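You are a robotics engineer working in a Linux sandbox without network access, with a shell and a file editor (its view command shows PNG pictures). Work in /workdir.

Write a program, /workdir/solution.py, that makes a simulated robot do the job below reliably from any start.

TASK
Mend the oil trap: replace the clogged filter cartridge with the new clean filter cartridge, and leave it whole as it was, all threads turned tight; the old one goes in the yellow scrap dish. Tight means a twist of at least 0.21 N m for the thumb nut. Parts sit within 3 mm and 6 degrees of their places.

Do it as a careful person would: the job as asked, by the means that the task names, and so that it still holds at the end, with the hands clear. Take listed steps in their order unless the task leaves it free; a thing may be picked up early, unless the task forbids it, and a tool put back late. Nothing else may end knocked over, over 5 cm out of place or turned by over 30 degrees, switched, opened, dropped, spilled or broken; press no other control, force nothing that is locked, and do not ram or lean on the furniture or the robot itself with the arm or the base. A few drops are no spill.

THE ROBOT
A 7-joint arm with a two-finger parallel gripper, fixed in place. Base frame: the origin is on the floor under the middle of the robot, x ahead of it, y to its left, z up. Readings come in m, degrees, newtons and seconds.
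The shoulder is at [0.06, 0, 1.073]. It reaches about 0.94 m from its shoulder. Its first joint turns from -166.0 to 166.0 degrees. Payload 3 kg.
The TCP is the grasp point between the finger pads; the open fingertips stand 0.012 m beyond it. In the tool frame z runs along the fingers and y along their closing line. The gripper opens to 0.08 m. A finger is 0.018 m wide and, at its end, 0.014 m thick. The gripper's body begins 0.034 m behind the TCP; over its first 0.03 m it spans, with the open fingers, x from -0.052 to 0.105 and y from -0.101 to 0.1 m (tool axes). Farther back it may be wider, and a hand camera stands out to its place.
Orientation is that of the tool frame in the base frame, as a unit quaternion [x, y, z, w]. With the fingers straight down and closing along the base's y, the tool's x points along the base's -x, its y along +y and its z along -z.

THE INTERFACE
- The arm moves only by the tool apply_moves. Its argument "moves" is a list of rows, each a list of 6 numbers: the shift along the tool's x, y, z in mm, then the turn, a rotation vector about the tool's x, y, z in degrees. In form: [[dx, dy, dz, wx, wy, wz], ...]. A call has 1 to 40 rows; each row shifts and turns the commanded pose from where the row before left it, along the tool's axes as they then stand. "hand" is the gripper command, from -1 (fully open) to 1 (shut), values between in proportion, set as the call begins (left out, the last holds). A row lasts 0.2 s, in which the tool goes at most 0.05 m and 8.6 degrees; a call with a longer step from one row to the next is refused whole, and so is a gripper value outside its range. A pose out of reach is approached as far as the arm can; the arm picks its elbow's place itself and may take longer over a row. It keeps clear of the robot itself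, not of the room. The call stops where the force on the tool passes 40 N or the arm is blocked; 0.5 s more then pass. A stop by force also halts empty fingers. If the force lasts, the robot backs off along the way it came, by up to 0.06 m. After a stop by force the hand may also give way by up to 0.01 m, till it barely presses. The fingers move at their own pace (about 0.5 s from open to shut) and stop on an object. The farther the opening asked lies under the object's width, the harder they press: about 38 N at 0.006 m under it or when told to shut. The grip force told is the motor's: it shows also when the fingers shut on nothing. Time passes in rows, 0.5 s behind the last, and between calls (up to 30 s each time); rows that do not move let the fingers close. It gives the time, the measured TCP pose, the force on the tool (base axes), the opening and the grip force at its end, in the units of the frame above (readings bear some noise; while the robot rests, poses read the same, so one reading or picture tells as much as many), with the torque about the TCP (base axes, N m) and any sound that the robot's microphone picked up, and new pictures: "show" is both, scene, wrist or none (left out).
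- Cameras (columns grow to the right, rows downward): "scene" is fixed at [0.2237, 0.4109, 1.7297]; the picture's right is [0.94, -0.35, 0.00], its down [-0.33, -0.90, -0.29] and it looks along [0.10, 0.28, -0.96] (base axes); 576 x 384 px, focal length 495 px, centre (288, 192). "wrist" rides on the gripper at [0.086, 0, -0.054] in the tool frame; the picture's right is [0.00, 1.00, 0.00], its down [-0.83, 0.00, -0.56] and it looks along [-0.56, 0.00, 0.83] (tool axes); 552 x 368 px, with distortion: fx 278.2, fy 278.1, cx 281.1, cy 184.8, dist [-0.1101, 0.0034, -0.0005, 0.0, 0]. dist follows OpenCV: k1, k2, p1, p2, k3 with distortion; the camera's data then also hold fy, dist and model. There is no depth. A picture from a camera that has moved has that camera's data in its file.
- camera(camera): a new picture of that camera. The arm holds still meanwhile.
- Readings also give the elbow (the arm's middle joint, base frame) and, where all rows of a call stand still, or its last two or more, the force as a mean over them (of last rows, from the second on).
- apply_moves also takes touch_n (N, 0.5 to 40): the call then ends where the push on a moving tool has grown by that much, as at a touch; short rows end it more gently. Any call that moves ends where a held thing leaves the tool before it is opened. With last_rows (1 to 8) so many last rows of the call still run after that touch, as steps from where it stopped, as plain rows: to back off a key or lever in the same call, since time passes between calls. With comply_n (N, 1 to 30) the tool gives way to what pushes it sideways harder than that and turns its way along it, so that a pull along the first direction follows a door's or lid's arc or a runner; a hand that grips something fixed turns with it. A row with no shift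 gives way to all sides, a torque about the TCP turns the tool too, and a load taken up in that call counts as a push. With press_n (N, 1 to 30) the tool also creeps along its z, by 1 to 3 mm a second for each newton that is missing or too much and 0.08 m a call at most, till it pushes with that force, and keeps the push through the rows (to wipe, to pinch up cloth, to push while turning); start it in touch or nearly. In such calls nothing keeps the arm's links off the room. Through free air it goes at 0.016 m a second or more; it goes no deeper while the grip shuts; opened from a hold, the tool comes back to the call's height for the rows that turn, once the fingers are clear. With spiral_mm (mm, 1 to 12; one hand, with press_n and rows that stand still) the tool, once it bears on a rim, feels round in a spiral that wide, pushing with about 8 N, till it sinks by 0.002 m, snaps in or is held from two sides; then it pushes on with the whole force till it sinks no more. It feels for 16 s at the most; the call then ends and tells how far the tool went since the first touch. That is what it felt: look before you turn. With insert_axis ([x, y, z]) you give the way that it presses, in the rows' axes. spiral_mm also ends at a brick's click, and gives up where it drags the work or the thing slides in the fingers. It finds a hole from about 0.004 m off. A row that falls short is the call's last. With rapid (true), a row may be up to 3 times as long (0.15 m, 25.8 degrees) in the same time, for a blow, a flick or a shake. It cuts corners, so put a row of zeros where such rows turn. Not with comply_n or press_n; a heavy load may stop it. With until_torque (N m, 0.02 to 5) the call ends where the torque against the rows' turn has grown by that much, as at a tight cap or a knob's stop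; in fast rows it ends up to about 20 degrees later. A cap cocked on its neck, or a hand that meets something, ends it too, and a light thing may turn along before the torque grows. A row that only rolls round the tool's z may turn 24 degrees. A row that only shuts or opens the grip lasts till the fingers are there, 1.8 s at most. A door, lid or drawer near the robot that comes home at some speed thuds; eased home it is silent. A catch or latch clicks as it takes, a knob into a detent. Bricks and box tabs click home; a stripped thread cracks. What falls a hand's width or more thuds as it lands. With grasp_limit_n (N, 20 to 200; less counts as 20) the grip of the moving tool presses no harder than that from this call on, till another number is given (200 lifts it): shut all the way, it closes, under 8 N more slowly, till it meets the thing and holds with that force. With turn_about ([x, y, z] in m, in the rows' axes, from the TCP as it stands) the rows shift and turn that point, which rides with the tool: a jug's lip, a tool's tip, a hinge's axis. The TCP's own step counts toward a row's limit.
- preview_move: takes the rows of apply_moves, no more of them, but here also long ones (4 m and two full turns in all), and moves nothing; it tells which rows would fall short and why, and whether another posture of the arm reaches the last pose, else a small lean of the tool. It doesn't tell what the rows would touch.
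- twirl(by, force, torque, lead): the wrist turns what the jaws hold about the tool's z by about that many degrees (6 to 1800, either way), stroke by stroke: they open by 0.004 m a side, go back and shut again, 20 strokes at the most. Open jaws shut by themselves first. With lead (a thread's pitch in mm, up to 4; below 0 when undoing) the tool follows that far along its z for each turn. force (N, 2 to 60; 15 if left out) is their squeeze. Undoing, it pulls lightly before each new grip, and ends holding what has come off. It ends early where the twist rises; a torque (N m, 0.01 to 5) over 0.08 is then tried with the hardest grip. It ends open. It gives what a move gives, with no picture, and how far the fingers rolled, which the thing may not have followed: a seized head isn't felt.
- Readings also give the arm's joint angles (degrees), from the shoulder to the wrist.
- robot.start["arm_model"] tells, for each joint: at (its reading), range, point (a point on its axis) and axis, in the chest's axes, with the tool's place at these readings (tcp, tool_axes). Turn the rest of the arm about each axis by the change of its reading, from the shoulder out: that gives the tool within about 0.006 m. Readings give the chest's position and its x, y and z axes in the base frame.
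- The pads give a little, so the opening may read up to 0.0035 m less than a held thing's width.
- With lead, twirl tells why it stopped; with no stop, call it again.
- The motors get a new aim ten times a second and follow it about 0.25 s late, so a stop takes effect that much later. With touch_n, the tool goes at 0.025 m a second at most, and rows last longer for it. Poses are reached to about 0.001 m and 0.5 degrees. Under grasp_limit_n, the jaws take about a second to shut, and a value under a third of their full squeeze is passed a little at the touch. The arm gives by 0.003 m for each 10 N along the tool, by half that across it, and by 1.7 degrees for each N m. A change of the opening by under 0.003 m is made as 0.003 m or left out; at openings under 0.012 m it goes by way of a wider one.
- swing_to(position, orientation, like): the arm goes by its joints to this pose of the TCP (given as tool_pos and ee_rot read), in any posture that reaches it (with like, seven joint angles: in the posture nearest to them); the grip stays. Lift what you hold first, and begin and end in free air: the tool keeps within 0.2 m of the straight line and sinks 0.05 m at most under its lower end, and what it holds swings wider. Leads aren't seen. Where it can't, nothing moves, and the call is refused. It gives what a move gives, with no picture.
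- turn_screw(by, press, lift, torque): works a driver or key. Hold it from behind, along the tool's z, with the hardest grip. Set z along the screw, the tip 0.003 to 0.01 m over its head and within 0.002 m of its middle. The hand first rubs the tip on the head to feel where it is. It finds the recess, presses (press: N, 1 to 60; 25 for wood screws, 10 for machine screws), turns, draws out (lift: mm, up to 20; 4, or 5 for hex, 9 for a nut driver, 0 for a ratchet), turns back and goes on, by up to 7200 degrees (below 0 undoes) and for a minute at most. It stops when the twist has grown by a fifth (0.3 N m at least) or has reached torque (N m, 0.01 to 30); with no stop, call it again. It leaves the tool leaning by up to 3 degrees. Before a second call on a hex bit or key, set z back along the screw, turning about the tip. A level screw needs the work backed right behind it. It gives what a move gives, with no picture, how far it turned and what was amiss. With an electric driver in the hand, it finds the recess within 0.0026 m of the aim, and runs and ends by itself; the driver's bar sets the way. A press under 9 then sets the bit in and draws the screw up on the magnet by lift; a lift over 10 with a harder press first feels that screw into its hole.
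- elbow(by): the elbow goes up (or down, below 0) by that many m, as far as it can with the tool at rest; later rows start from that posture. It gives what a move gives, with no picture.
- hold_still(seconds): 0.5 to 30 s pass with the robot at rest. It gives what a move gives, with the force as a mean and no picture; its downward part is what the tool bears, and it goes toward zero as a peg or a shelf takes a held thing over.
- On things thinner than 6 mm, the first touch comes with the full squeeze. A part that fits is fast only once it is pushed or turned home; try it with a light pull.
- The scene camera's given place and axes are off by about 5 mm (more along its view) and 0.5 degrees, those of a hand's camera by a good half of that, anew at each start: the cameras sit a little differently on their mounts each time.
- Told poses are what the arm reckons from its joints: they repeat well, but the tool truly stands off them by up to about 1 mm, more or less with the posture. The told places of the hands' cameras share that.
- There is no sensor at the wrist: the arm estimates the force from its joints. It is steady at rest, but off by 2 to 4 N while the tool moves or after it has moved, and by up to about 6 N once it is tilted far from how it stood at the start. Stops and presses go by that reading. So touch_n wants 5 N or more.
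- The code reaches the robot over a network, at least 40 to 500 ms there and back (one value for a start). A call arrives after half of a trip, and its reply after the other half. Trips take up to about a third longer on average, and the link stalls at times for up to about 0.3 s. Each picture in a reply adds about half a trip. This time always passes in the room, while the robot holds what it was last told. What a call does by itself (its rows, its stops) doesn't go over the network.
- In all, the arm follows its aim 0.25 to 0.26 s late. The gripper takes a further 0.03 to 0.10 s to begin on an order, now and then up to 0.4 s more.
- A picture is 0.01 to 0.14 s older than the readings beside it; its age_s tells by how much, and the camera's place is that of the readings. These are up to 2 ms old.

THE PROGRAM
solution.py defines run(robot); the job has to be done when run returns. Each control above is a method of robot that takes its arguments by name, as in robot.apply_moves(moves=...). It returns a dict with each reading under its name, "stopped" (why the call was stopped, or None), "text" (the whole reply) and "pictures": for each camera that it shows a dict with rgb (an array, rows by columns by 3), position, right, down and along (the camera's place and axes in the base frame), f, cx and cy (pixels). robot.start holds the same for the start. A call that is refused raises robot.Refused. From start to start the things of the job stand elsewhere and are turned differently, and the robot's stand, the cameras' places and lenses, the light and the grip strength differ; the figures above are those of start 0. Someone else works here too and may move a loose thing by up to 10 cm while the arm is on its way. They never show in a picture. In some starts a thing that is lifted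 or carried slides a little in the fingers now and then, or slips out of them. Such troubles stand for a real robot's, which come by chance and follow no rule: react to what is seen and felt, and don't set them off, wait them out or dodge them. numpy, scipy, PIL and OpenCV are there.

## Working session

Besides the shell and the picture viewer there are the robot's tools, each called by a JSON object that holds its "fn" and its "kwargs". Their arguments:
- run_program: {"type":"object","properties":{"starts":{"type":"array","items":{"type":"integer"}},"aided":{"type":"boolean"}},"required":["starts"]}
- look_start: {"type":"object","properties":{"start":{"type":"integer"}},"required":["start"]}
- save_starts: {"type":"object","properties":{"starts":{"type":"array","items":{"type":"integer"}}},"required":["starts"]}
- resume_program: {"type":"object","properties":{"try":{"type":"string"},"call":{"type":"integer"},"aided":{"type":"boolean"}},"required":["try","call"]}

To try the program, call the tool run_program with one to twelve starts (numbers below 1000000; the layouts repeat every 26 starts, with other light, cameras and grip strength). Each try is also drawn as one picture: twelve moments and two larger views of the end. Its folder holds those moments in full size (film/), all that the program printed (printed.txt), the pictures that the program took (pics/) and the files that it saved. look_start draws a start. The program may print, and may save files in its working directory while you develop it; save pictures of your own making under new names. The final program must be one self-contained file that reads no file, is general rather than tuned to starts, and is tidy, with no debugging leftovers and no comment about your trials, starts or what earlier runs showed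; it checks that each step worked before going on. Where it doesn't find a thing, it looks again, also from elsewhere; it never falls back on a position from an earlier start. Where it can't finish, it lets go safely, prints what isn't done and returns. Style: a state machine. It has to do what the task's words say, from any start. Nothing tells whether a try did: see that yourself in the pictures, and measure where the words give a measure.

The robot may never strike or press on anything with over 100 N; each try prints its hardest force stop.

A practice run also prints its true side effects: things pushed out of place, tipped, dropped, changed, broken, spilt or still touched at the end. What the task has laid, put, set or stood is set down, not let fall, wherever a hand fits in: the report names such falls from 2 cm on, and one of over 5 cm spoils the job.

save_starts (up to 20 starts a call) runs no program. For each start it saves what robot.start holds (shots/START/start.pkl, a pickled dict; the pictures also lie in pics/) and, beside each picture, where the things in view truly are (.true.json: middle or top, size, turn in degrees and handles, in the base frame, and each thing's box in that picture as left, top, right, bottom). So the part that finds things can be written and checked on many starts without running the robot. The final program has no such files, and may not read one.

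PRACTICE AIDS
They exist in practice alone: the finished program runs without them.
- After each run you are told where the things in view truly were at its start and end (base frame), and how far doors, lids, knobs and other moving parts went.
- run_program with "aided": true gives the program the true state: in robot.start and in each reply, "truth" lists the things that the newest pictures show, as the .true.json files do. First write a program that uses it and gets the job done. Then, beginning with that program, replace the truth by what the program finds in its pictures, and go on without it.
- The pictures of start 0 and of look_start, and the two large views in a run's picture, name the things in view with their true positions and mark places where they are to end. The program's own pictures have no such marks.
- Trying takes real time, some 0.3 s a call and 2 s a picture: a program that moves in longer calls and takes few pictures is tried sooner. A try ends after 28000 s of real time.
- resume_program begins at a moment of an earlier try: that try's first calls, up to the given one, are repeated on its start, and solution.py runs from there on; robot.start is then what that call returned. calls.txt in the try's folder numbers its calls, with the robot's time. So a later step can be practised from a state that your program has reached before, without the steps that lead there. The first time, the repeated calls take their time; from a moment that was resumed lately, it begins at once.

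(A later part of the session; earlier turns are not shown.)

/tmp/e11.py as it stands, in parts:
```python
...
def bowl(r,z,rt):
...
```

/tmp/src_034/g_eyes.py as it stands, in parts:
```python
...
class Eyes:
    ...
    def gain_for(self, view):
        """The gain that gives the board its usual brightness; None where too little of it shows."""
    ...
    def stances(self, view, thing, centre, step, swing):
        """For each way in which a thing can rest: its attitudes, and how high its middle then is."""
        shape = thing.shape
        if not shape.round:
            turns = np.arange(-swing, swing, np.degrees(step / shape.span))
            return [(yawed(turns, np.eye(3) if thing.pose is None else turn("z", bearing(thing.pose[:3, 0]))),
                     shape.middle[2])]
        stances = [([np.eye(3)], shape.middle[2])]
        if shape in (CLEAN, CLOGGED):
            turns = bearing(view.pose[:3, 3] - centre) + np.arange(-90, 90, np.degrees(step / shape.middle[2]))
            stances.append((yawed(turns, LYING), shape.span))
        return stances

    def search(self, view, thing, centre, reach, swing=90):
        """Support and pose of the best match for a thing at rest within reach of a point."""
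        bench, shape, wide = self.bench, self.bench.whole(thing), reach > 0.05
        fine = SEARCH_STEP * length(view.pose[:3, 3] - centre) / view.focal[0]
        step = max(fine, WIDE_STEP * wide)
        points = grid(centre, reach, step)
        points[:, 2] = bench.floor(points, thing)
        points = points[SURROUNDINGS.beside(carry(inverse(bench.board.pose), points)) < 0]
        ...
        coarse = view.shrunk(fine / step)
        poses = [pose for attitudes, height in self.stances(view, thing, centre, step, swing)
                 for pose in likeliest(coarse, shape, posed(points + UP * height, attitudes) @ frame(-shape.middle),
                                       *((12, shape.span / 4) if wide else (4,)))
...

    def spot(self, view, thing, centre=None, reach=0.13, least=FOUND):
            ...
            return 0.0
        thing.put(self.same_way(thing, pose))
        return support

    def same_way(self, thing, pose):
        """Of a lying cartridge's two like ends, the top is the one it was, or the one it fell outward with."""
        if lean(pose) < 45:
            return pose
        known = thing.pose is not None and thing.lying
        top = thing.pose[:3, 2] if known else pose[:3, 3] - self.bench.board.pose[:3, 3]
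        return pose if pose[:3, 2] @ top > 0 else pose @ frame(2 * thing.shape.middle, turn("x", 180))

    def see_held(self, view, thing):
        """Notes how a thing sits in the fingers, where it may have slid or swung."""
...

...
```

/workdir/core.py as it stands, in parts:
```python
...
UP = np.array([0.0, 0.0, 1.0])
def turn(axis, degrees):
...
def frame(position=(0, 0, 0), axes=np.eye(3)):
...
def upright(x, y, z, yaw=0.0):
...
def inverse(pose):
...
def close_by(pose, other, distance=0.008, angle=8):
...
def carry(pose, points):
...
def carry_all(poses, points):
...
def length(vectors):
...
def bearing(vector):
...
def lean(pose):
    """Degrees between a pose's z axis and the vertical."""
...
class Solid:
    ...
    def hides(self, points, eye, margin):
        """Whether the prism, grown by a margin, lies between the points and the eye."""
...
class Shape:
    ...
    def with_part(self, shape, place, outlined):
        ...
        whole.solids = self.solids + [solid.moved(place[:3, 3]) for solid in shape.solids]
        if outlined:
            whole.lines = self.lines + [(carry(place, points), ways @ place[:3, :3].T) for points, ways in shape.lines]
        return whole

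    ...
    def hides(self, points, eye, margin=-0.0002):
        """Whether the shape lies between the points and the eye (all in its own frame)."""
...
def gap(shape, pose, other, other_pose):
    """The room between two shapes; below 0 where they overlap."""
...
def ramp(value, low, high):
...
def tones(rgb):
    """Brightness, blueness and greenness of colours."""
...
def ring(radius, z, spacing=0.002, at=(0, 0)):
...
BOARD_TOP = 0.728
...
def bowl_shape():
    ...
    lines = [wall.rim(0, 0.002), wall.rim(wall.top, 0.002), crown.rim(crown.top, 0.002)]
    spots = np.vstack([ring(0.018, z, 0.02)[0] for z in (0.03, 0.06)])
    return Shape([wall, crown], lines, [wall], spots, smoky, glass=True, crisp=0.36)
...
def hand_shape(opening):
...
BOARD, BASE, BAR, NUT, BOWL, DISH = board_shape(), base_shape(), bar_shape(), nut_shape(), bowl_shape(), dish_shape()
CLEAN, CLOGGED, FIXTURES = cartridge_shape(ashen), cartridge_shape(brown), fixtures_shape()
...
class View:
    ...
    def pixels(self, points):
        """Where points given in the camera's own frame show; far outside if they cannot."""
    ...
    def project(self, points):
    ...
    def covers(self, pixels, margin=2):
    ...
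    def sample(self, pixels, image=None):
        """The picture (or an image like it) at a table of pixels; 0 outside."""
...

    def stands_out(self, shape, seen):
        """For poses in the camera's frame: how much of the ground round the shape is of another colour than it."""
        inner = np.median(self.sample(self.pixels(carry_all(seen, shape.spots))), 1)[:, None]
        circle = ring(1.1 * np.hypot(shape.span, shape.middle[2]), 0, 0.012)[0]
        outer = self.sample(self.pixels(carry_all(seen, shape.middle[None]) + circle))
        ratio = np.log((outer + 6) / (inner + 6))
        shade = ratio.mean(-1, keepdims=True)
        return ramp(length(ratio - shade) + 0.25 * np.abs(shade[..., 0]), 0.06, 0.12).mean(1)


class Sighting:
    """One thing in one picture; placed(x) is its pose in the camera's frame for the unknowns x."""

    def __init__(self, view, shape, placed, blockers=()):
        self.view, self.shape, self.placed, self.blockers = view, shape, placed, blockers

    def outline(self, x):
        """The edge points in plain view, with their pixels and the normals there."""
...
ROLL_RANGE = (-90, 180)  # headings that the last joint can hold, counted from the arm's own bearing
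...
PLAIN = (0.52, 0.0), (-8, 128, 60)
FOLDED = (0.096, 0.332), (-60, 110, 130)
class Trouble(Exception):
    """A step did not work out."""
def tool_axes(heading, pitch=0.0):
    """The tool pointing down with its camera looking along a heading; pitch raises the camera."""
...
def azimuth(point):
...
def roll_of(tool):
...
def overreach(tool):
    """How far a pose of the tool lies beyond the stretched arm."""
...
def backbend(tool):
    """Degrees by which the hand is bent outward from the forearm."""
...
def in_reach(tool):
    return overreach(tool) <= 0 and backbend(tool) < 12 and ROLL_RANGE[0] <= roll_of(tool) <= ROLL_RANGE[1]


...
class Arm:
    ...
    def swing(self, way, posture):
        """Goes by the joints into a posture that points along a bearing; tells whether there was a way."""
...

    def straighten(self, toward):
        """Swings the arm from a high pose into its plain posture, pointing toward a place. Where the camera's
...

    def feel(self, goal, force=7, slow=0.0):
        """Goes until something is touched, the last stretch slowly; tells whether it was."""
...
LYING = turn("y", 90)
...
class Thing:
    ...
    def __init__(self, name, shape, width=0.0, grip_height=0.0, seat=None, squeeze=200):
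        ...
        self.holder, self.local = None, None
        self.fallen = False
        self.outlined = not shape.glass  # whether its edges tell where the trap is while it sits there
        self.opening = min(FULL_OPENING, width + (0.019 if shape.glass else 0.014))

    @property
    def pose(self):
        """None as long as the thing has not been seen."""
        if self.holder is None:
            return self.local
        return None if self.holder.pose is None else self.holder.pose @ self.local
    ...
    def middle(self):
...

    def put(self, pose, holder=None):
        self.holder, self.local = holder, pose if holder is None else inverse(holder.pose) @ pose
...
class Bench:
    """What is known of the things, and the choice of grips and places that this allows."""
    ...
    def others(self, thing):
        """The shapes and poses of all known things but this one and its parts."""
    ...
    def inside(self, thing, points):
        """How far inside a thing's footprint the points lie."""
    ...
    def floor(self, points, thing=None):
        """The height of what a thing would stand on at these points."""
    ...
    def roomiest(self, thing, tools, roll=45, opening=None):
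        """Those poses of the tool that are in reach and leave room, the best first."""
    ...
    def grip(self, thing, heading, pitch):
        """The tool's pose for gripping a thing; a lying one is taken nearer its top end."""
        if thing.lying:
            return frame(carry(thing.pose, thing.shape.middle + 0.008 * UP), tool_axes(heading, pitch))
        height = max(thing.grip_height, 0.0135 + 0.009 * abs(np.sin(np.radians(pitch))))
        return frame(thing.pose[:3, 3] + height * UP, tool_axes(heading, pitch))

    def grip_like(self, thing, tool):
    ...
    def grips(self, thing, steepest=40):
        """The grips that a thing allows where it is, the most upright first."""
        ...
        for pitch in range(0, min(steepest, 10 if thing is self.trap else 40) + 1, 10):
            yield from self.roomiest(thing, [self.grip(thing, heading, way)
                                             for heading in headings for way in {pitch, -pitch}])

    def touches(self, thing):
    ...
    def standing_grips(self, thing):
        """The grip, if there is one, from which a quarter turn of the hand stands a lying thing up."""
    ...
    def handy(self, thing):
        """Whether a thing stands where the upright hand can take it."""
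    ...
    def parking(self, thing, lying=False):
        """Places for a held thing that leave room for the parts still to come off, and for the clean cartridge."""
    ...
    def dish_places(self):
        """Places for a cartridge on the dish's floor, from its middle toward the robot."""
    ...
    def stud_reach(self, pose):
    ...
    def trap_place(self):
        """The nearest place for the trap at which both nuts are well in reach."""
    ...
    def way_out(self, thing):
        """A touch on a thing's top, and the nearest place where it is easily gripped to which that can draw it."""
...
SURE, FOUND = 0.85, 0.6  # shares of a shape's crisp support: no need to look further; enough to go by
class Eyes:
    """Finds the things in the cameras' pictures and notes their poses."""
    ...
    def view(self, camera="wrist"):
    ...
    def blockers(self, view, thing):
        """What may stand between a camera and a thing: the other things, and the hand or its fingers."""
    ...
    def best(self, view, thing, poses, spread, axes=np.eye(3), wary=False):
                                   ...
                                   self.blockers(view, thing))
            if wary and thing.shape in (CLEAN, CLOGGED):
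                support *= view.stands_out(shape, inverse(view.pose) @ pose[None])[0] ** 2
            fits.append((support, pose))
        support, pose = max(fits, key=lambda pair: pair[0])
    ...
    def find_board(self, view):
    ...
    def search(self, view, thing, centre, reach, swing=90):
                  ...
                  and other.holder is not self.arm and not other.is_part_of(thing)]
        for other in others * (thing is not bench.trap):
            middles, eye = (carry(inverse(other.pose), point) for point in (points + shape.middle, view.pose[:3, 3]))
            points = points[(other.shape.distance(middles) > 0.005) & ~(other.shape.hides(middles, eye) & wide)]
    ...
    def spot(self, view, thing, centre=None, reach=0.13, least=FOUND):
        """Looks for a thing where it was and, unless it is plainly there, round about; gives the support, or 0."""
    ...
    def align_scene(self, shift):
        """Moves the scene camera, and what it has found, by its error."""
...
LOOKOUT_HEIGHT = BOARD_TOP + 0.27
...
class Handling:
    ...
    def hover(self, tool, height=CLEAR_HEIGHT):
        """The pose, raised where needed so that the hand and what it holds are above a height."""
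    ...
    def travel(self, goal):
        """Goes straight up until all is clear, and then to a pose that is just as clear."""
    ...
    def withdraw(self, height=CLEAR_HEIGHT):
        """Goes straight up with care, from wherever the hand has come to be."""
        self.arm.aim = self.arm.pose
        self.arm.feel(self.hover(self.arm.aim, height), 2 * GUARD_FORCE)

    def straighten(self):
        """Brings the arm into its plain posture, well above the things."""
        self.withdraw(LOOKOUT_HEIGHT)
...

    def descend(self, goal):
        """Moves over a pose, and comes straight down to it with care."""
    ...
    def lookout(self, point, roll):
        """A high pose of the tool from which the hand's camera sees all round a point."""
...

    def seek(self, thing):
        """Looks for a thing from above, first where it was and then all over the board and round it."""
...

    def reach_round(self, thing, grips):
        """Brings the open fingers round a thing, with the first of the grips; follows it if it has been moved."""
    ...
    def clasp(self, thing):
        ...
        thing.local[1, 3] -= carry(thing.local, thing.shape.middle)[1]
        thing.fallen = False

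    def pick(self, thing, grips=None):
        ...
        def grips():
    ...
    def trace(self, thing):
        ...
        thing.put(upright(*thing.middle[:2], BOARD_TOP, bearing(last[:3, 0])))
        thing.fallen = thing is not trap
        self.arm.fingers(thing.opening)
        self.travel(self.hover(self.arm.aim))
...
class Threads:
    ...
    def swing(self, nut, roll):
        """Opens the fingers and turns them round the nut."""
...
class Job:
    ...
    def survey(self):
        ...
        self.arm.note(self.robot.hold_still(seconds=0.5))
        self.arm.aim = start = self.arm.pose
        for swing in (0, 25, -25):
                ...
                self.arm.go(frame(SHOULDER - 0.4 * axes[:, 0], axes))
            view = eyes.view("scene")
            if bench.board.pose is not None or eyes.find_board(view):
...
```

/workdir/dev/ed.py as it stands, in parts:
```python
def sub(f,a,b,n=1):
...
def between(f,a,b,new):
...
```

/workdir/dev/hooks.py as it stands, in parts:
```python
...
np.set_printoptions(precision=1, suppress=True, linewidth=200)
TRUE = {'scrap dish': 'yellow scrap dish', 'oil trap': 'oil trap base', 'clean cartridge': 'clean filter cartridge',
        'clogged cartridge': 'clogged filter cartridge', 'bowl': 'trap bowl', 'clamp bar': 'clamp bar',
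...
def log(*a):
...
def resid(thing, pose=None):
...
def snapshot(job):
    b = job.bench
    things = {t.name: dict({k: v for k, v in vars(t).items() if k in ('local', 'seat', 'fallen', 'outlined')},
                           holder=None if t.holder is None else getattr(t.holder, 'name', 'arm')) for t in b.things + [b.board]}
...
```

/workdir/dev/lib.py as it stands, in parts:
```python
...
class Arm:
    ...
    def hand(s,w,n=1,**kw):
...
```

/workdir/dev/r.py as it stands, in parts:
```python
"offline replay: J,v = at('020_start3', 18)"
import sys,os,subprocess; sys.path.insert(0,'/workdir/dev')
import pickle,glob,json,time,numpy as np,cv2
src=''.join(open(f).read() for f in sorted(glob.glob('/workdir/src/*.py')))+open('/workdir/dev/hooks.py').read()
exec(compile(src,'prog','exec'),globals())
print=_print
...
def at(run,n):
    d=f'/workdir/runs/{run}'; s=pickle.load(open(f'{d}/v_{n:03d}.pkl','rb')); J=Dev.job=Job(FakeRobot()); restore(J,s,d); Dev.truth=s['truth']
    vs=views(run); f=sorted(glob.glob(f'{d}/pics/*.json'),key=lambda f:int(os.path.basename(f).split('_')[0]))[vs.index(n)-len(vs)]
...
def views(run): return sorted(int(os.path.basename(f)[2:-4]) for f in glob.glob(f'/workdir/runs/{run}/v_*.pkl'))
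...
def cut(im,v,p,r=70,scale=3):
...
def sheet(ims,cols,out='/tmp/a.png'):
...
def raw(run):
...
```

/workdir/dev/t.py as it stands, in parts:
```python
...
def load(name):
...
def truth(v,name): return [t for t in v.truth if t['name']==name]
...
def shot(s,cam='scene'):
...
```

View /tmp/a.png

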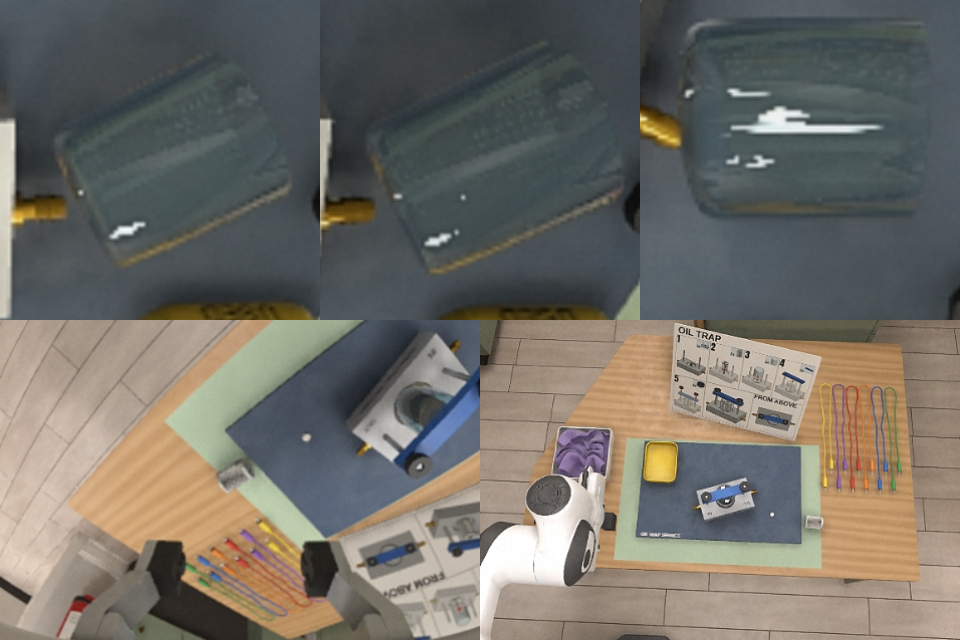

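```bash
cd /workdir && cat dev/ed.py | head -20 && cat > /tmp/e1.py <<'E'
import sys; sys.path.insert(0,'/workdir/dev')
from ed import *
sub('f_bench','''        if thing.lying:
            return frame(carry(thing.pose, thing.shape.middle + 0.008 * UP), tool_axes(heading, pitch))
        height = max(thing.grip_height, 0.0135 + 0.009 * abs(np.sin(np.radians(pitch))))
        return frame(thing.pose[:3, 3] + height * UP, tool_axes(heading, pitch))
''','''        axes = tool_axes(heading, pitch)
        if thing.lying:
            return frame(carry(thing.pose, (thing.shape.height - 0.017) * UP) - 0.0045 * axes[:, 2], axes)
        height = max(thing.grip_height, 0.0135 + 0.009 * abs(np.sin(np.radians(pitch))))
        return frame(thing.pose[:3, 3] + height * UP, axes)
''')
sub('f_bench','''            yield from self.roomiest(thing, [self.grip(thing, heading, way)
                                             for heading in headings for way in {pitch, -pitch}])
''','''            tools = [self.grip(thing, heading, way) for heading in headings for way in {pitch, -pitch}]
            yield from (tool for tool in self.roomiest(thing, tools)
                        if gap(hand_shape(thing.opening), tool, thing.shape, thing.pose) > 0.003)
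''')
sub('e_arm','''    return overreach(tool) <= 0 and backbend(tool) < 12 and ROLL_RANGE[0] <= roll_of(tool) <= ROLL_RANGE[1]
''','''    return overreach(tool) <= 0 and backbend(tool) < 12 and lean(tool) > 114 \\
        and ROLL_RANGE[0] <= roll_of(tool) <= ROLL_RANGE[1]
''')
sub('g_eyes','''        if shape in (CLEAN, CLOGGED):
            turns''','''        if shape in (CLEAN, CLOGGED) or shape is BOWL and (thing.fallen or thing.lying):
            turns''')
sub('g_eyes','''        poses = [pose for attitudes, height in self.stances(view, thing, centre, step, swing)
''','''        poses = [self.same_way(thing, pose) for attitudes, height in self.stances(view, thing, centre, step, swing)
''')
sub('g_eyes','thing.put(self.same_way(thing, pose))','thing.put(pose)')
between('g_eyes','    def same_way','    def see_held','''    def same_way(self, thing, pose):
        """A lying thing's top is the end that it was, or the end that points away from where it has toppled."""
        if lean(pose) < 45:
            return pose
        origin = self.bench.board if thing.pose is None else thing
        top = origin.pose[:3, 2] if origin.lying else carry(pose, thing.shape.middle) - origin.middle
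        return pose if pose[:3, 2] @ top > 0 else pose @ frame(2 * thing.shape.middle, turn("x", 180))

''')
E
python3 /tmp/e1.py; grep -n "def same_way" -A10 src/g_eyes.py | head -14
cat > /tmp/s3.py <<'E'
exec(open('/workdir/dev/r.py').read())
run='041_start33'; c=np.array([0.235,0.618,0.757])
for n in [n for n in views(run) if n>200][:22]:
    J,v=at(run,n); b=J.bench; e=J.eyes; v.gain=e.gain_for(v) or 1
    b.bowl.put(upright(.182,.581,BOARD_TOP)); b.bowl.fallen=True; t0=time.time()
    s,p=e.search(v,b.bowl,b.bowl.middle,0.15)
    if p is None: print(n,None); continue
    seen=inverse(v.pose)@p[None]
    inner=np.median(v.sample(v.pixels(carry_all(seen,BOWL.spots))),1)[0]
    bd=np.median(v.sample(v.project(carry(b.board.pose,BOARD.spots))[v.covers(v.project(carry(b.board.pose,BOARD.spots)))][None])[0],0)
    print(n,bool(v.covers(v.project(c),10)),'%.2f'%s,((carry(p,BOWL.middle)-c)*1e3).round(1),round(lean(p)),round(bearing(p[:3,2])),'out %.2f'%v.stands_out(BOWL,seen)[0],np.array(tones(inner))-tones(bd),'%.1fs'%(time.time()-t0))
E
python3 /tmp/s3.py
```

```text
def sub(f,a,b,n=1):
    f='/workdir/'+(f if '.' in f else 'src/'+f+'.py'); s=open(f).read(); assert s.count(a)>=1,(f,a); assert n==0 or s.count(a)==1,('many',f,a); open(f,'w').write(s.replace(a,b))
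def between(f,a,b,new):
    "replace from the start of a up to (not including) b; b=None: to the end"
    f='/workdir/'+(f if '.' in f else 'src/'+f+'.py'); s=open(f).read(); assert s.count(a)==1,(f,a,s.count(a)); i=s.index(a); j=len(s) if b is None else s.index(b,i+1); open(f,'w').write(s[:i]+new+s[j:])
128:    def same_way(self, thing, pose):
129-        """A lying thing's top is the end that it was, or the end that points away from where it has toppled."""
130-        if lean(pose) < 45:
131-            return pose
132-        origin = self.bench.board if thing.pose is None else thing
133-        top = origin.pose[:3, 2] if origin.lying else carry(pose, thing.shape.middle) - origin.middle
134-        return pose if pose[:3, 2] @ top > 0 else pose @ frame(2 * thing.shape.middle, turn("x", 180))
135-
136-    def see_held(self, view, thing):
137-        """Notes how a thing sits in the fingers, where it may have slid or swung."""
138-        tool, spread = self.arm.pose, (0.0015, 0.0005, 0.0015, 0.3, 1.0, 0.3)
201 True 1.09 [ 1.8 -0.9  0. ] 90 33 out 0.39 [-11.53  -0.02   0.05] 1.7s
205 True 1.03 [-55.4 -44.9  -0. ] 90 -88 out 0.67 [-18.1   -0.03  -0.01] 1.5s
207 True 0.87 [83.   4.2 34.4] 90 5 out 0.93 [ 7.36 -0.26  0.01] 1.0s
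209 True 1.36 [-1.1 -0.4 -0. ] 90 33 out 0.36 [-21.41   0.07  -0.01] 1.5s
211 True 1.10 [ 90.2 -43.9   0. ] 90 2 out 0.57 [-2.8  -0.03 -0.  ] 1.5s
213 False 0.88 [-55.   43.3  -0. ] 90 92 out 0.39 [-11.23   0.2   -0.06] 1.1s
217 True 1.18 [-1.1 -1.3 -0. ] 90 34 out 0.38 [-6.11  0.02  0.05] 1.5s
219 True 1.13 [-58.   56.6   0. ] 90 91 out 0.59 [-28.08   0.14  -0.01] 1.5s
223 None
226 None
228 False 0.91 [-57.5  59.7   0. ] 90 92 out 0.75 [-37.6    0.17  -0.07] 1.1s
230 False 0.37 [ 9.4 89.   4. ] 0 122 out 0.58 [-24.55   0.02  -0.01] 0.6s
232 False 1.07 [-65.6  59.2   0. ] 90 2 out 0.61 [-18.13  -0.02  -0.01] 0.8s
234 True 0.98 [-51.2  57.8   0. ] 90 93 out 0.59 [-26.95   0.14  -0.04] 1.8s
236 True 1.24 [-0.8 -0.6 -0. ] 90 34 out 0.41 [-13.65   0.01   0.06] 1.5s
238 True 1.04 [-79.1 -49.9   0. ] 90 -88 out 0.58 [-24.51  -0.03  -0.  ] 1.8s
240 False 1.01 [-68.6  59.6   0. ] 90 -178 out 0.62 [-23.09   0.01  -0.  ] 0.7s
242 False 0.78 [74.9 -2.3 38.4] 0 -137 out 0.99 [-17.63  -0.14  -0.01] 0.3s
244 False 0.53 [16.7 92.8 -0. ] 90 69 out 0.72 [-7.35 -0.02  0.  ] 0.5s
246 True 1.28 [ 1.7 -1.8  0. ] 90 33 out 0.51 [-16.68  -0.01   0.04] 1.5s
248 True 1.23 [-2.1 -2.8 -0. ] 90 33 out 0.46 [-11.41  -0.02   0.06] 1.2s
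252 False 1.23 [-142.2   63.    -8. ] 90 89 out 0.82 [58.53  0.8  -0.09] 0.6s
```

```bash
cd /workdir && cat > /tmp/s4.py <<'E'
exec(open('/workdir/dev/r.py').read())
def tint(v,shape,P,bl):
    I=inverse(v.pose); s=Sighting(v,shape,lambda x:I@P,[(a,I@b) for a,b in bl]); pts,ways,px,nm=s.outline(0)
    if len(px)<20: return None
    mid=v.project(carry(P,shape.middle)); d=px-mid
    inn=np.mean([v.sample((mid+k*d)[None])[0] for k in (0.7,0.8,0.9)],0); out=np.mean([v.sample((mid+k*d)[None])[0] for k in (1.1,1.17)],0)
    a,b=tones(inn),tones(out)
    return np.array([np.log((a[0]+6)/(b[0]+6)),a[1]-b[1],a[2]-b[2]])
if __name__=='__main__':
  for d in sorted(glob.glob('/workdir/runs/041_*')+glob.glob('/workdir/runs/033_*')):
    run=os.path.basename(d); R=[]
    ns=[int(l[1:].split()[0]) for l in open(d+'/log.txt') if 'spot bowl' in l]
    for n in ns[:(30 if run=='041_start33' else 2)]:
        J,v=at(run,n); b=J.bench; t=[t for t in v.truth if 'bowl' in t['name']]
        if not t: continue
        t=t[0]; P=frame(t['centre'],turn('z',34)@LYING if t['tilt']>45 else np.eye(3))@frame(-BOWL.middle)
        if not v.covers(v.project(np.array(t['centre'])),10): continue
        x=tint(v,BOWL,P,J.eyes.blockers(v,b.bowl))
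        if x is not None: R.append('%s%+.2f %+.2f g%+.3f/%.0f%%'%('L'*(t['tilt']>45),*np.median(x,1),100*np.mean(x[2]>0.012)))
    print(run,' | '.join(R))
E
python3 /tmp/s4.py
```

```text
033_start18 -0.03 +0.01 g+0.036/96% | -0.03 +0.00 g+0.037/95%
033_start27 +0.05 -0.03 g+0.026/76% | -0.14 +0.05 g+0.022/72%
033_start29 -0.16 +0.03 g+0.035/98% | -0.13 +0.01 g+0.035/98%
033_start31 -0.13 +0.04 g+0.033/95% | -0.16 +0.04 g+0.032/96%
033_start34 +0.05 -0.04 g+0.040/93% | +0.07 +0.01 g+0.039/98%
033_start39 -0.15 +0.00 g+0.043/100% | +0.00 +0.02 g+0.041/98%
033_start42 -0.18 +0.04 g+0.031/91% | -0.17 +0.05 g+0.033/95%
033_start45 -0.33 +0.06 g+0.018/57% | -0.04 +0.00 g+0.040/97%
033_start46 +0.03 +0.00 g+0.042/99% | -0.00 +0.02 g+0.038/100%
033_start47 -0.18 +0.05 g+0.028/85% | -0.25 +0.04 g+0.025/76%
033_start49 -0.11 +0.01 g+0.036/98% | -0.11 +0.04 g+0.033/92%
033_start69 
041_start234 -0.25 +0.01 g+0.021/70% | -0.21 +0.04 g+0.032/83%
041_start24 +0.06 -0.01 g+0.037/97%
041_start25 -0.00 -0.01 g+0.029/95% | -0.09 +0.01 g+0.034/98%
041_start28 -0.29 +0.05 g+0.022/63% | -0.26 +0.02 g+0.020/60%
041_start29 -0.14 +0.04 g+0.035/100% | -0.15 +0.04 g+0.034/97%
041_start30 -0.08 +0.00 g+0.038/99% | +0.01 +0.03 g+0.034/99%
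041_start33 -0.09 +0.01 g+0.040/79% | +0.02 +0.01 g+0.038/94% | L-0.06 +0.02 g+0.036/95% | L+0.05 -0.00 g+0.044/91% | L+0.08 +0.03 g+0.044/99% | L-0.08 -0.04 g+0.037/97% | L-0.05 +0.02 g+0.046/97% | L-0.06 +0.01 g+0.045/97% | L-0.07 -0.02 g+0.036/85% | L-0.06 -0.02 g+0.036/100% | L-0.14 +0.06 g+0.046/92% | L+0.01 +0.03 g+0.045/97% | L-0.07 +0.02 g+0.034/95% | L-0.09 +0.04 g+0.039/86% | L-0.16 +0.06 g+0.039/79% | L-0.18 +0.07 g+0.038/84% | L-0.17 +0.06 g+0.040/83%
041_start35 -0.08 +0.03 g+0.038/100% | -0.10 +0.05 g+0.035/96%
041_start46 +0.02 -0.01 g+0.042/100% | +0.04 +0.00 g+0.039/100%
041_start48 -0.27 +0.04 g+0.024/74% | -0.21 +0.04 g+0.029/77%
041_start69 -0.13 +0.01 g+0.037/96% | -0.16 +0.05 g+0.032/95%
041_start95 -0.11 +0.01 g+0.037/94% | -0.14 +0.04 g+0.034/96%
```

```bash
cd /workdir && cat > /tmp/s5.py <<'E'
exec(open('/workdir/dev/r.py').read())
ims=[]
for d in sorted(glob.glob('/workdir/runs/041_*')+glob.glob('/workdir/runs/033_*')+glob.glob('/workdir/runs/024_*')):
    run=os.path.basename(d)
    for n in views(run):
        s=pickle.load(open(f'{d}/v_{n:03d}.pkl','rb'))
        if s['things']['bowl']['holder'] is not None or s['camera']!='wrist': continue
        J,v=at(run,n); b=J.bench; t=[t for t in v.truth if 'bowl' in t['name']]
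        if not t or t[0]['tilt']>45: continue
        c=np.array(t[0]['centre']); eye=v.pose[:3,3]
        if not v.covers(v.project(c),30) or length(eye-c)>0.33: continue
        g=eye+(c-eye)*(0.72-eye[2])/(c[2]-eye[2])
        if b.inside(b.board,g)<-0.002:
            print(run,n,'%.3f'%b.inside(b.board,g),v.sample(v.project(c)[None,None])[0,0]); ims.append(cut(cv2.resize(v.raw[:,:,::-1].copy(),None,fx=2,fy=2),v,c,55,2)); break
    if len(ims)>=4: break
sheet(ims,4)
E
timeout 500 python3 /tmp/s5.py
```

```text
033_start18 167 -0.004 [ 98.76 118.2  121.26]
041_start28 190 -0.024 [103.76 135.9  117.74]
041_start48 169 -0.017 [137.25 169.8  151.09]
```

View /tmp/a.png

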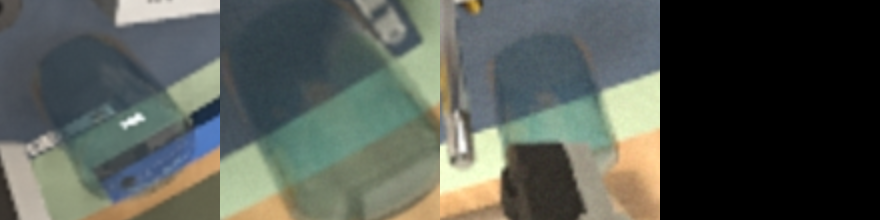

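```bash
cd /workdir && cat > /tmp/e2.py <<'E'
import sys; sys.path.insert(0,'/workdir/dev')
from ed import *
between('c_view','    def stands_out','class Sighting','''    def stands_out(self, shape, seen):
        """For poses in the camera's frame: how far the shape's colour differs from the ground round it as it should.
        Glass tints the board greener and the mat bluer."""
        inner = np.median(self.sample(self.pixels(carry_all(seen, shape.spots))), 1)[:, None]
        circle = ring(1.1 * np.hypot(shape.span, shape.middle[2]), 0, 0.012)[0]
        outer = self.sample(self.pixels(carry_all(seen, shape.middle[None]) + circle))
        if shape.glass:
            (_, blue, green), (_, ground_blue, ground_green) = tones(inner), tones(outer)
            greener = ramp(green - ground_green, 0.008, 0.022) * ramp(green - ground_green, 0.12, 0.08)
            bluer = ramp(blue - ground_blue, 0.1, 0.2) * ramp(np.minimum(green, ground_green), 0.08, 0.12)
            return ramp(np.maximum(greener, bluer).mean(1), 0.1, 0.55)
        ratio = np.log((outer + 6) / (inner + 6))
        shade = ratio.mean(-1, keepdims=True)
        return ramp(length(ratio - shade) + 0.25 * np.abs(shade[..., 0]), 0.06, 0.12).mean(1) ** 2


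''')
sub('c_view','''    if outlined:
        kept''','''    if shape.glass:
        score = score * view.stands_out(shape, seen)
    if outlined:
        kept''')
sub('b_parts','for z in (0.03, 0.06)])','for z in (0.015, 0.035, 0.055)])')
sub('g_eyes','''            if wary and thing.shape in (CLEAN, CLOGGED):
                support *= view.stands_out(shape, inverse(view.pose) @ pose[None])[0] ** 2
''','''            if wary and thing.shape in (CLEAN, CLOGGED, BOWL):
                support *= view.stands_out(shape, inverse(view.pose) @ pose[None])[0]
''')
sub('g_eyes','''        for other in others * (thing is not bench.trap):
''','''        hand, tool = self.blockers(view, thing)[0]
        into = inverse(tool)
        points = points[~(hand.hides(carry(into, points + shape.middle), carry(into, view.pose[:3, 3]), 0.005) & wide)]
        for other in others * (thing is not bench.trap):
''')
E
python3 /tmp/e2.py; python3 /tmp/s3.py; cat > /tmp/s6.py <<'E'
exec(open('/workdir/dev/r.py').read())
J,v=at('041_start234',2); b=J.bench; e=J.eyes; print(e.find_board(v),[ (e.spot(v,t,b.board.middle,0.4),resid(t)) for t in (b.trap,b.dish,b.clean)])
for d in sorted(glob.glob('/workdir/runs/041_*')+glob.glob('/workdir/runs/033_*')):
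    run=os.path.basename(d); R=[]
    for n in [int(l[1:].split()[0]) for l in open(d+'/log.txt') if 'spot bowl' in l][:2]:
        J,v=at(run,n); b=J.bench; v.gain=J.eyes.gain_for(v) or 1; b.bowl.fallen=True
        s,p=J.eyes.search(v,b.bowl,b.bowl.middle,0.15); t=[t for t in v.truth if 'bowl' in t['name']]
        R.append('%.2f e%.0f l%.0f'%(s,1e3*length(carry(p,BOWL.middle)-t[0]['centre']),lean(p)) if p is not None and t else 'none')
    print(run[4:],' '.join(R),end=' | ')
E
python3 /tmp/s6.py
```

```text
201 True 1.09 [ 1.8 -0.9  0. ] 90 33 out 1.00 [-11.53  -0.02   0.05] 1.8s
205 True 1.03 [-55.4 -44.9  -0. ] 90 -88 out 0.00 [-18.1   -0.03  -0.01] 1.6s
207 True 0.87 [83.   4.2 34.4] 90 5 out 0.50 [ 7.36 -0.26  0.01] 1.1s
209 True 1.36 [-1.1 -0.4 -0. ] 90 33 out 1.00 [-21.41   0.07  -0.01] 1.7s
211 True 1.10 [ 90.2 -43.9   0. ] 90 2 out 0.00 [-2.8  -0.03 -0.  ] 1.5s
213 False 0.88 [-55.   43.3  -0. ] 90 92 out 0.12 [-11.23   0.2   -0.06] 1.2s
217 True 1.18 [-1.1 -1.3 -0. ] 90 34 out 1.00 [-6.11  0.02  0.05] 1.5s
219 True 1.13 [-58.   56.6   0. ] 90 91 out 0.00 [-28.08   0.14  -0.01] 1.6s
223 None
226 None
228 False 0.91 [-57.5  59.7   0. ] 90 92 out 0.00 [-37.6    0.17  -0.07] 1.0s
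230 False 0.37 [ 9.4 89.   4. ] 0 122 out 0.11 [-24.55   0.02  -0.01] 0.6s
232 False 1.07 [-65.6  59.2   0. ] 90 2 out 0.00 [-18.13  -0.02  -0.01] 0.8s
234 True 0.98 [-51.2  57.8   0. ] 90 93 out 0.00 [-26.95   0.14  -0.04] 1.8s
236 True 1.24 [-0.8 -0.6 -0. ] 90 34 out 1.00 [-13.65   0.01   0.06] 1.5s
238 True 1.04 [-79.1 -49.9   0. ] 90 -88 out 0.00 [-24.51  -0.03  -0.  ] 1.8s
240 False 1.01 [-68.6  59.6   0. ] 90 -178 out 0.09 [-23.09   0.01  -0.  ] 0.7s
242 False 0.78 [74.9 -2.3 38.4] 0 -137 out 0.00 [-17.63  -0.14  -0.01] 0.3s
244 False 0.53 [16.7 92.8 -0. ] 90 69 out 0.11 [-7.35 -0.02  0.  ] 0.5s
246 True 1.28 [ 1.7 -1.8  0. ] 90 33 out 1.00 [-16.68  -0.01   0.04] 1.6s
248 True 1.23 [-2.1 -2.8 -0. ] 90 33 out 1.00 [-11.41  -0.02   0.06] 1.2s
252 False 1.23 [-142.2   63.    -8. ] 90 89 out 0.68 [58.53  0.8  -0.09] 0.6s
True [(0.7867475450828586, 'err [ 1.13 -4.46 -0.5 ] tilt 0.0/0 dyaw 0.2'), (1.0440664937786701, 'err [ 0.93 -5.57  0.  ] tilt 0.0/None dyaw 0.1'), (np.float32(1.1130401), 'err [-612.94  -29.6    -0.1 ] tilt 90.0/90')]
start18 1.05 e78 l90 1.12 e2 l0 | start27 0.94 e66 l90 1.17 e1 l0 | start29 1.21 e1 l0 1.27 e1 l0 | start31 1.60 e1 l0 1.69 e1 l0 | start34 1.19 e98 l90 1.21 e114 l90 | start39 1.52 e1 l0 1.41 e1 l0 | start42 1.39 e1 l0 1.23 e1 l0 | start45 1.12 e5 l0 1.37 e1 l0 | start46 1.22 e1 l0 1.42 e1 l0 | start47 0.94 e4 l0 1.62 e1 l0 | start49 1.34 e1 l0 1.78 e0 l0 | start69  | start234 1.63 e1 l0 1.56 e0 l0 | start24 1.11 e0 l0 | start25 1.05 e1 l0 1.39 e1 l0 | start28 1.71 e1 l0 1.64 e1 l0 | start29 1.10 e0 l0 1.22 e1 l0 | start30 1.29 e1 l0 1.29 e2 l0 | start33 1.10 e43 l90 1.29 e1 l0 | start35 1.38 e0 l0 1.43 e0 l0 | start46 1.46 e0 l0 1.30 e0 l0 | start48 1.74 e1 l0 1.50 e1 l0 | start69 1.44 e0 l0 1.70 e1 l0 | start95 1.37 e0 l0 1.54 e1 l0 |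 Traceback (most recent call last):
  File "/tmp/e2.py", line 20, in <module>
    sub('c_view','''    if outlined:
    ~~~^^^^^^^^^^^^^^^^^^^^^^^^^^^^^
            kept''','''    if shape.glass:
            ^^^^^^^^^^^^^^^^^^^^^^^^^^^^^^
            score = score * view.stands_out(shape, seen)
            ^^^^^^^^^^^^^^^^^^^^^^^^^^^^^^^^^^^^^^^^^^^^
        if outlined:
        ^^^^^^^^^^^^
            kept''')
            ^^^^^^^^
  File "/workdir/dev/ed.py", line 2, in sub
    f='/workdir/'+(f if '.' in f else 'src/'+f+'.py'); s=open(f).read(); assert s.count(a)>=1,(f,a); assert n==0 or s.count(a)==1,('many',f,a); open(f,'w').write(s.replace(a,b))
                                                                                ^^^^^^^^^^^^^
AssertionError: ('/workdir/src/c_view.py', '    if outlined:\n        kept')
```

```bash
cd /workdir && grep -n "def likeliest" -A32 src/c_view.py | cut -c1-130; diff /tmp/src_034/c_view.py src/c_view.py | head -30
```

```text
75c75,76
<         """For poses in the camera's frame: how much of the ground round the shape is of another colour than it."""
---
>         """For poses in the camera's frame: how far the shape's colour differs from the ground round it as it should.
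>         Glass tints the board greener and the mat bluer."""
78a80,84
>         if shape.glass:
>             (_, blue, green), (_, ground_blue, ground_green) = tones(inner), tones(outer)
>             greener = ramp(green - ground_green, 0.008, 0.022) * ramp(green - ground_green, 0.12, 0.08)
>             bluer = ramp(blue - ground_blue, 0.1, 0.2) * ramp(np.minimum(green, ground_green), 0.08, 0.12)
>             return ramp(np.maximum(greener, bluer).mean(1), 0.1, 0.55)
81c87
<         return ramp(length(ratio - shade) + 0.25 * np.abs(shade[..., 0]), 0.06, 0.12).mean(1)
---
>         return ramp(length(ratio - shade) + 0.25 * np.abs(shade[..., 0]), 0.06, 0.12).mean(1) ** 2
```

```bash
cd /workdir && wc -l src/c_view.py src/d_find.py && grep -n "likeliest(view" src/*.py | cut -c1-100 && cat > /tmp/e3.py <<'E'
s=open('/tmp/e2.py').read()
i=s.index("between('c_view'"); j=s.index("sub('c_view','''    if outlined")
exec((s[:i]+s[j:]).replace("sub('c_view','''    if outlined","sub('d_find','''    if outlined"))
E
python3 /tmp/e3.py && python3 /tmp/s3.py | cut -c1-62 && python3 /tmp/s6.py
```

```text
  164 src/c_view.py
   65 src/d_find.py
  229 total
src/d_find.py:28:def likeliest(view, shape, poses, count=5, spacing=0.005, outlined=True):
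src/g_eyes.py:59:        rough = likeliest(view, BOARD, posed(grid(centre, 0.6, 0.02), yawed(range(0
src/g_eyes.py:144:        slid_support, slid_pose = self.best(view, thing, likeliest(view, thing.sha
201 True 1.09 [ 1.8 -0.9  0. ] 90 33 out 1.00 [-10.65  -0.02  
205 True 0.93 [-0.5 -0.1 -0. ] 90 34 out 1.00 [-19.49  -0.01  
207 True 0.85 [-0.5 -1.2 -0. ] 90 31 out 1.00 [-19.16  -0.01  
209 True 1.36 [-1.1 -0.4 -0. ] 90 33 out 1.00 [-19.03   0.11  
211 True 1.09 [-4.2 -3.1  0. ] 90 33 out 1.00 [-7.16 -0.01  0.
213 False 0.28 [-54.   18.8  -0. ] 90 95 out 0.62 [-11.33   0.
217 True 1.18 [-1.1 -1.3 -0. ] 90 34 out 1.00 [-7.24  0.01  0.
219 True 1.02 [-0.9 -0.2 -0. ] 90 33 out 1.00 [-11.76   0.12  
223 None
226 None
228 False 0.15 [-35.6  77.8   4. ] 0 60 out 1.00 [-13.6   0.  
230 False 0.39 [52.5 69.2 34.4] 90 -10 out 0.87 [-22.89   0.  
232 False 0.65 [-2.6 12.8  4. ] 0 44 out 1.00 [-75.96  -0.08  
234 True 0.82 [ 2.4 -0.  -0. ] 90 40 out 1.00 [-15.02   0.11  
236 True 1.24 [-0.8 -0.6 -0. ] 90 34 out 1.00 [-14.76   0.01  
238 True 0.93 [ 0.3  0.5 -0. ] 90 33 out 1.00 [-12.65  -0.01  
240 False 0.51 [-18.1  29.8   0. ] 90 131 out 1.00 [-11.04  -0
242 False 1.20 [59.4  3.4 38.4] 0 -134 out 1.00 [-34.61  -0.07
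244 False 0.28 [ 4.2 71.8  0. ] 90 28 out 0.70 [-37.45  -0.07 
246 True 1.28 [ 1.7 -1.8  0. ] 90 33 out 1.00 [-10.46  -0.03  
248 True 1.23 [-2.1 -2.8 -0. ] 90 33 out 1.00 [-11.1   -0.02  
252 False 0.89 [-142.1   68.3   -8. ] 90 89 out 0.74 [55.13  0
True [(0.7867475450828586, 'err [ 1.13 -4.46 -0.5 ] tilt 0.0/0 dyaw 0.2'), (1.0440664937786701, 'err [ 0.93 -5.57  0.  ] tilt 0.0/None dyaw 0.1'), (np.float32(0.72264165), 'err [ 1.57 -4.58 -0.1 ] tilt 90.0/90')]
start18 0.80 e4 l0 1.12 e2 l0 | start27 0.82 e12 l0 1.17 e1 l0 | start29 1.21 e1 l0 1.27 e1 l0 | start31 1.60 e1 l0 1.69 e1 l0 | start34 0.85 e10 l90 1.02 e1 l0 | start39 1.52 e1 l0 1.41 e1 l0 | start42 1.39 e1 l0 1.23 e1 l0 | start45 1.37 e1 l0 1.37 e1 l0 | start46 1.22 e1 l0 1.42 e1 l0 | start47 0.94 e4 l0 1.62 e1 l0 | start49 1.34 e1 l0 1.78 e0 l0 | start69  | start234 1.63 e1 l0 1.56 e0 l0 | start24 1.11 e0 l0 | start25 1.05 e1 l0 1.39 e1 l0 | start28 1.47 e1 l0 1.64 e1 l0 | start29 1.10 e0 l0 1.27 e4 l0 | start30 1.29 e1 l0 1.29 e2 l0 | start33 0.97 e1 l0 1.29 e1 l0 | start35 1.38 e0 l0 1.43 e0 l0 | start46 1.46 e0 l0 1.30 e0 l0 | start48 1.74 e1 l0 1.50 e1 l0 | start69 1.44 e0 l0 1.70 e1 l0 | start95 1.37 e0 l0 1.54 e1 l0 | 
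```

```bash
cd /workdir && cat > /tmp/e4.py <<'E'
import sys; sys.path.insert(0,'/workdir/dev')
from ed import *
between('h_hand','    def seek','    def reach_round','''    def look_down(self, thing, point, roll):
        self.travel(self.lookout(point, roll))
        return self.eyes.spot(self.eyes.view(), thing, point, 0.15)

    def seek(self, thing):
        """Looks for a thing from above, first where it was and then all over the board and round it. A doubtful
        sighting counts once a look from another side bears it out."""
        last = thing.pose
        views = [] if last is None else [(thing.middle, roll) for roll in (0, 110, -80)]
        tiles = carry(self.bench.board.pose, [(x, y, 0) for x in (0, 0.25, -0.25) for y in (-0.11, 0.08)])
        for point, roll in views + [(point, 0) for point in tiles]:
            support = self.look_down(thing, point, roll)
            if support >= SURE and not thing.shape.glass:
                return
            if support:
                seen = thing.middle
                if self.look_down(thing, seen, 0 if roll else 110) and length(thing.middle - seen) < 0.01:
                    return
            thing.put(last)
        raise Trouble(f"the {thing.name} is not to be found")

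''')
between('h_hand','    def straighten','    def descend','''    def straighten(self, aside=0):
        """Brings the arm into its plain posture, well above the things, pointing at the board or aside of it."""
        self.withdraw(LOOKOUT_HEIGHT)
        if close_by(self.hover(self.arm.pose, LOOKOUT_HEIGHT), self.arm.pose, 0.03):
            toward = self.arm if self.bench.board.pose is None else self.bench.board
            self.arm.straighten(azimuth(toward.pose[:3, 3]) + aside)

''')
between('e_arm','    def straighten','    def feel','''    def straighten(self, way):
        """Swings the arm from a high pose into its plain posture, pointing along a bearing. Where the camera's
        mast bars the way, the arm folds up over its shoulder to get past it."""
        self.cramped = False
        if not self.swing(way, PLAIN) \\
                and any(self.swing(azimuth(self.pose[:3, 3]) + aside, FOLDED) for aside in (0, 25, -25)):
            self.swing(way, PLAIN)

''')
between('j_job','        self.arm.aim = start = self.arm.pose','            view = eyes.view("scene")','''        self.arm.aim = self.arm.pose
        for aside in (0, -40, 40):
            if aside:
                self.handling.straighten(aside)
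''')
sub('f_bench','''        self.fallen = False
''','''        self.fallen_at = None  # where it has dropped out of the fingers
''')
sub('f_bench','''    def put(self, pose, holder=None):''','''    @property
    def fallen(self):
        return self.fallen_at is not None

    def put(self, pose, holder=None):''')
sub('h_hand','        thing.fallen = False\n','        thing.fallen_at = None\n')
sub('h_hand','        thing.fallen = thing is not trap\n','        thing.fallen_at = None if thing is trap else thing.pose\n')
between('g_eyes','        origin = self.bench.board if','        return pose if pose[:3, 2] @ top','''        origin = next(place for place in (thing.fallen_at, thing.pose, self.bench.board.pose) if place is not None)
        top = origin[:3, 2] if lean(origin) > 45 else carry(pose, thing.shape.middle) - origin[:3, 3]
''')
sub('dev/hooks.py',"('local', 'seat', 'fallen', 'outlined')","('local', 'seat', 'fallen_at', 'outlined')")
E
python3 /tmp/e4.py && cat > dev/mct.py <<'E'
"toppled parts: is there a grip?"
import sys; sys.path.insert(0,'/workdir/dev')
from t import *
class Hand: pose=frame((0,0,2.)); width=0.08
stats={}
for s in map(int,sys.argv[1:]):
    v=shot(s); b=Bench(); H=Hand(); e=Eyes(None,H,b)
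    e.find_board(v); [e.spot(v,th,b.board.middle,0.4) for th in (b.trap,b.dish,b.clean)]
    t=truth(v,'oil trap base')[0]; e.align_scene(np.r_[t['centre'][:2]-b.trap.pose[:2,3],0]); b.trap.put(upright(*t['centre'][:2],BOARD_TOP,bearing(b.trap.pose[:3,0])))
    def pick(th,g): H.pose=g; th.put(th.pose,H)
    def park(th,lying=False): th.put(next(b.parking(th,lying)))
    if b.clean.lying: continue
    if not b.handy(b.clean): pick(b.clean,next(b.grips(b.clean))); park(b.clean)
    if b.stud_reach(b.trap.pose)>0.797: b.trap.put(b.trap_place())
    for th in (*b.nuts,b.bar,b.bowl):
        pick(th,next(b.grips(th)) if th.shape is not NUT else b.grip(th,azimuth(th.middle)+45,0)); park(th)
    b.clogged.put(b.dish_places()[0]); line=''
    for th in (b.clean,b.bowl):
        P=th.pose; sh=th.shape; line+=' '
        for a in range(0,360,20):
            c=P[:3,3]+(sh.span+sh.middle[2])*turn('z',a)[:,0]; c[2]=b.floor(c)+sh.span
            q=frame(c,turn('z',a)@LYING)@frame(-sh.middle)
            if any(gap(sh,q,*o)<-0.002 for o in b.others(th)): line+='.'; continue
            th.put(q); g=(b.standing_grips(th) or [next(b.grips(th),None)])[0]; r='X'
            if g is not None:
                pick(th,g); r='S' if next(b.parking(th),None) is not None else 'l' if next(b.parking(th,True),None) is not None else 'P'
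            elif hasattr(b,'way_out'):
                try: b.way_out(th); r='d'
                except Trouble: pass
            line+=r; stats[th.name[-4:]+r]=stats.get(th.name[-4:]+r,0)+1
        th.holder,th.local=b.trap,th.seat
    print(s,line,flush=True)
print(stats)
E
sed -i 's/elif hasattr(b,.way_out.):/elif len(sys.argv)>99:/' dev/mct.py
(timeout 570 python3 dev/mct.py 1 3 5 7 9 > /tmp/m1.txt 2>&1 & timeout 570 python3 dev/mct.py 24 12 16 20 22 > /tmp/m2.txt 2>&1; wait); cat /tmp/m1.txt /tmp/m2.txt
```

```text
1  lllllX.SXXllllllll XXXX....XSSSSSXXXX
3  lllllllllllllSSllS llllllX.........XS
5  llXX....XXlXXXSSSl X.....XXSSSSSSSSSS
7  .XXX....XXX..XXXX. lllllllllSSSSlSSSl
9  llXXX....XXllSSSSl X.....XXl.XSSSSSSS
{'idgel': 37, 'idgeX': 25, 'idgeS': 11, 'bowlX': 18, 'bowlS': 30, 'bowll': 18}
24  llllllllllllSSSSSl X...XXlll..SSSSSSX
12  XX...XXlllXSSSSlll ....X..SSllSSSSSXX
16  lllllllXX..XSSSlSl l..lllX....X.....X
20  llllllllllllSSSSSl SX...X...XSSlSSSSS
22  XXXXPXXXXSSSllSSSS .....XlllSSSSSSSX.
{'idgel': 43, 'idgeS': 25, 'bowlX': 15, 'bowll': 13, 'bowlS': 28, 'idgeX': 16, 'idgeP': 1}
```

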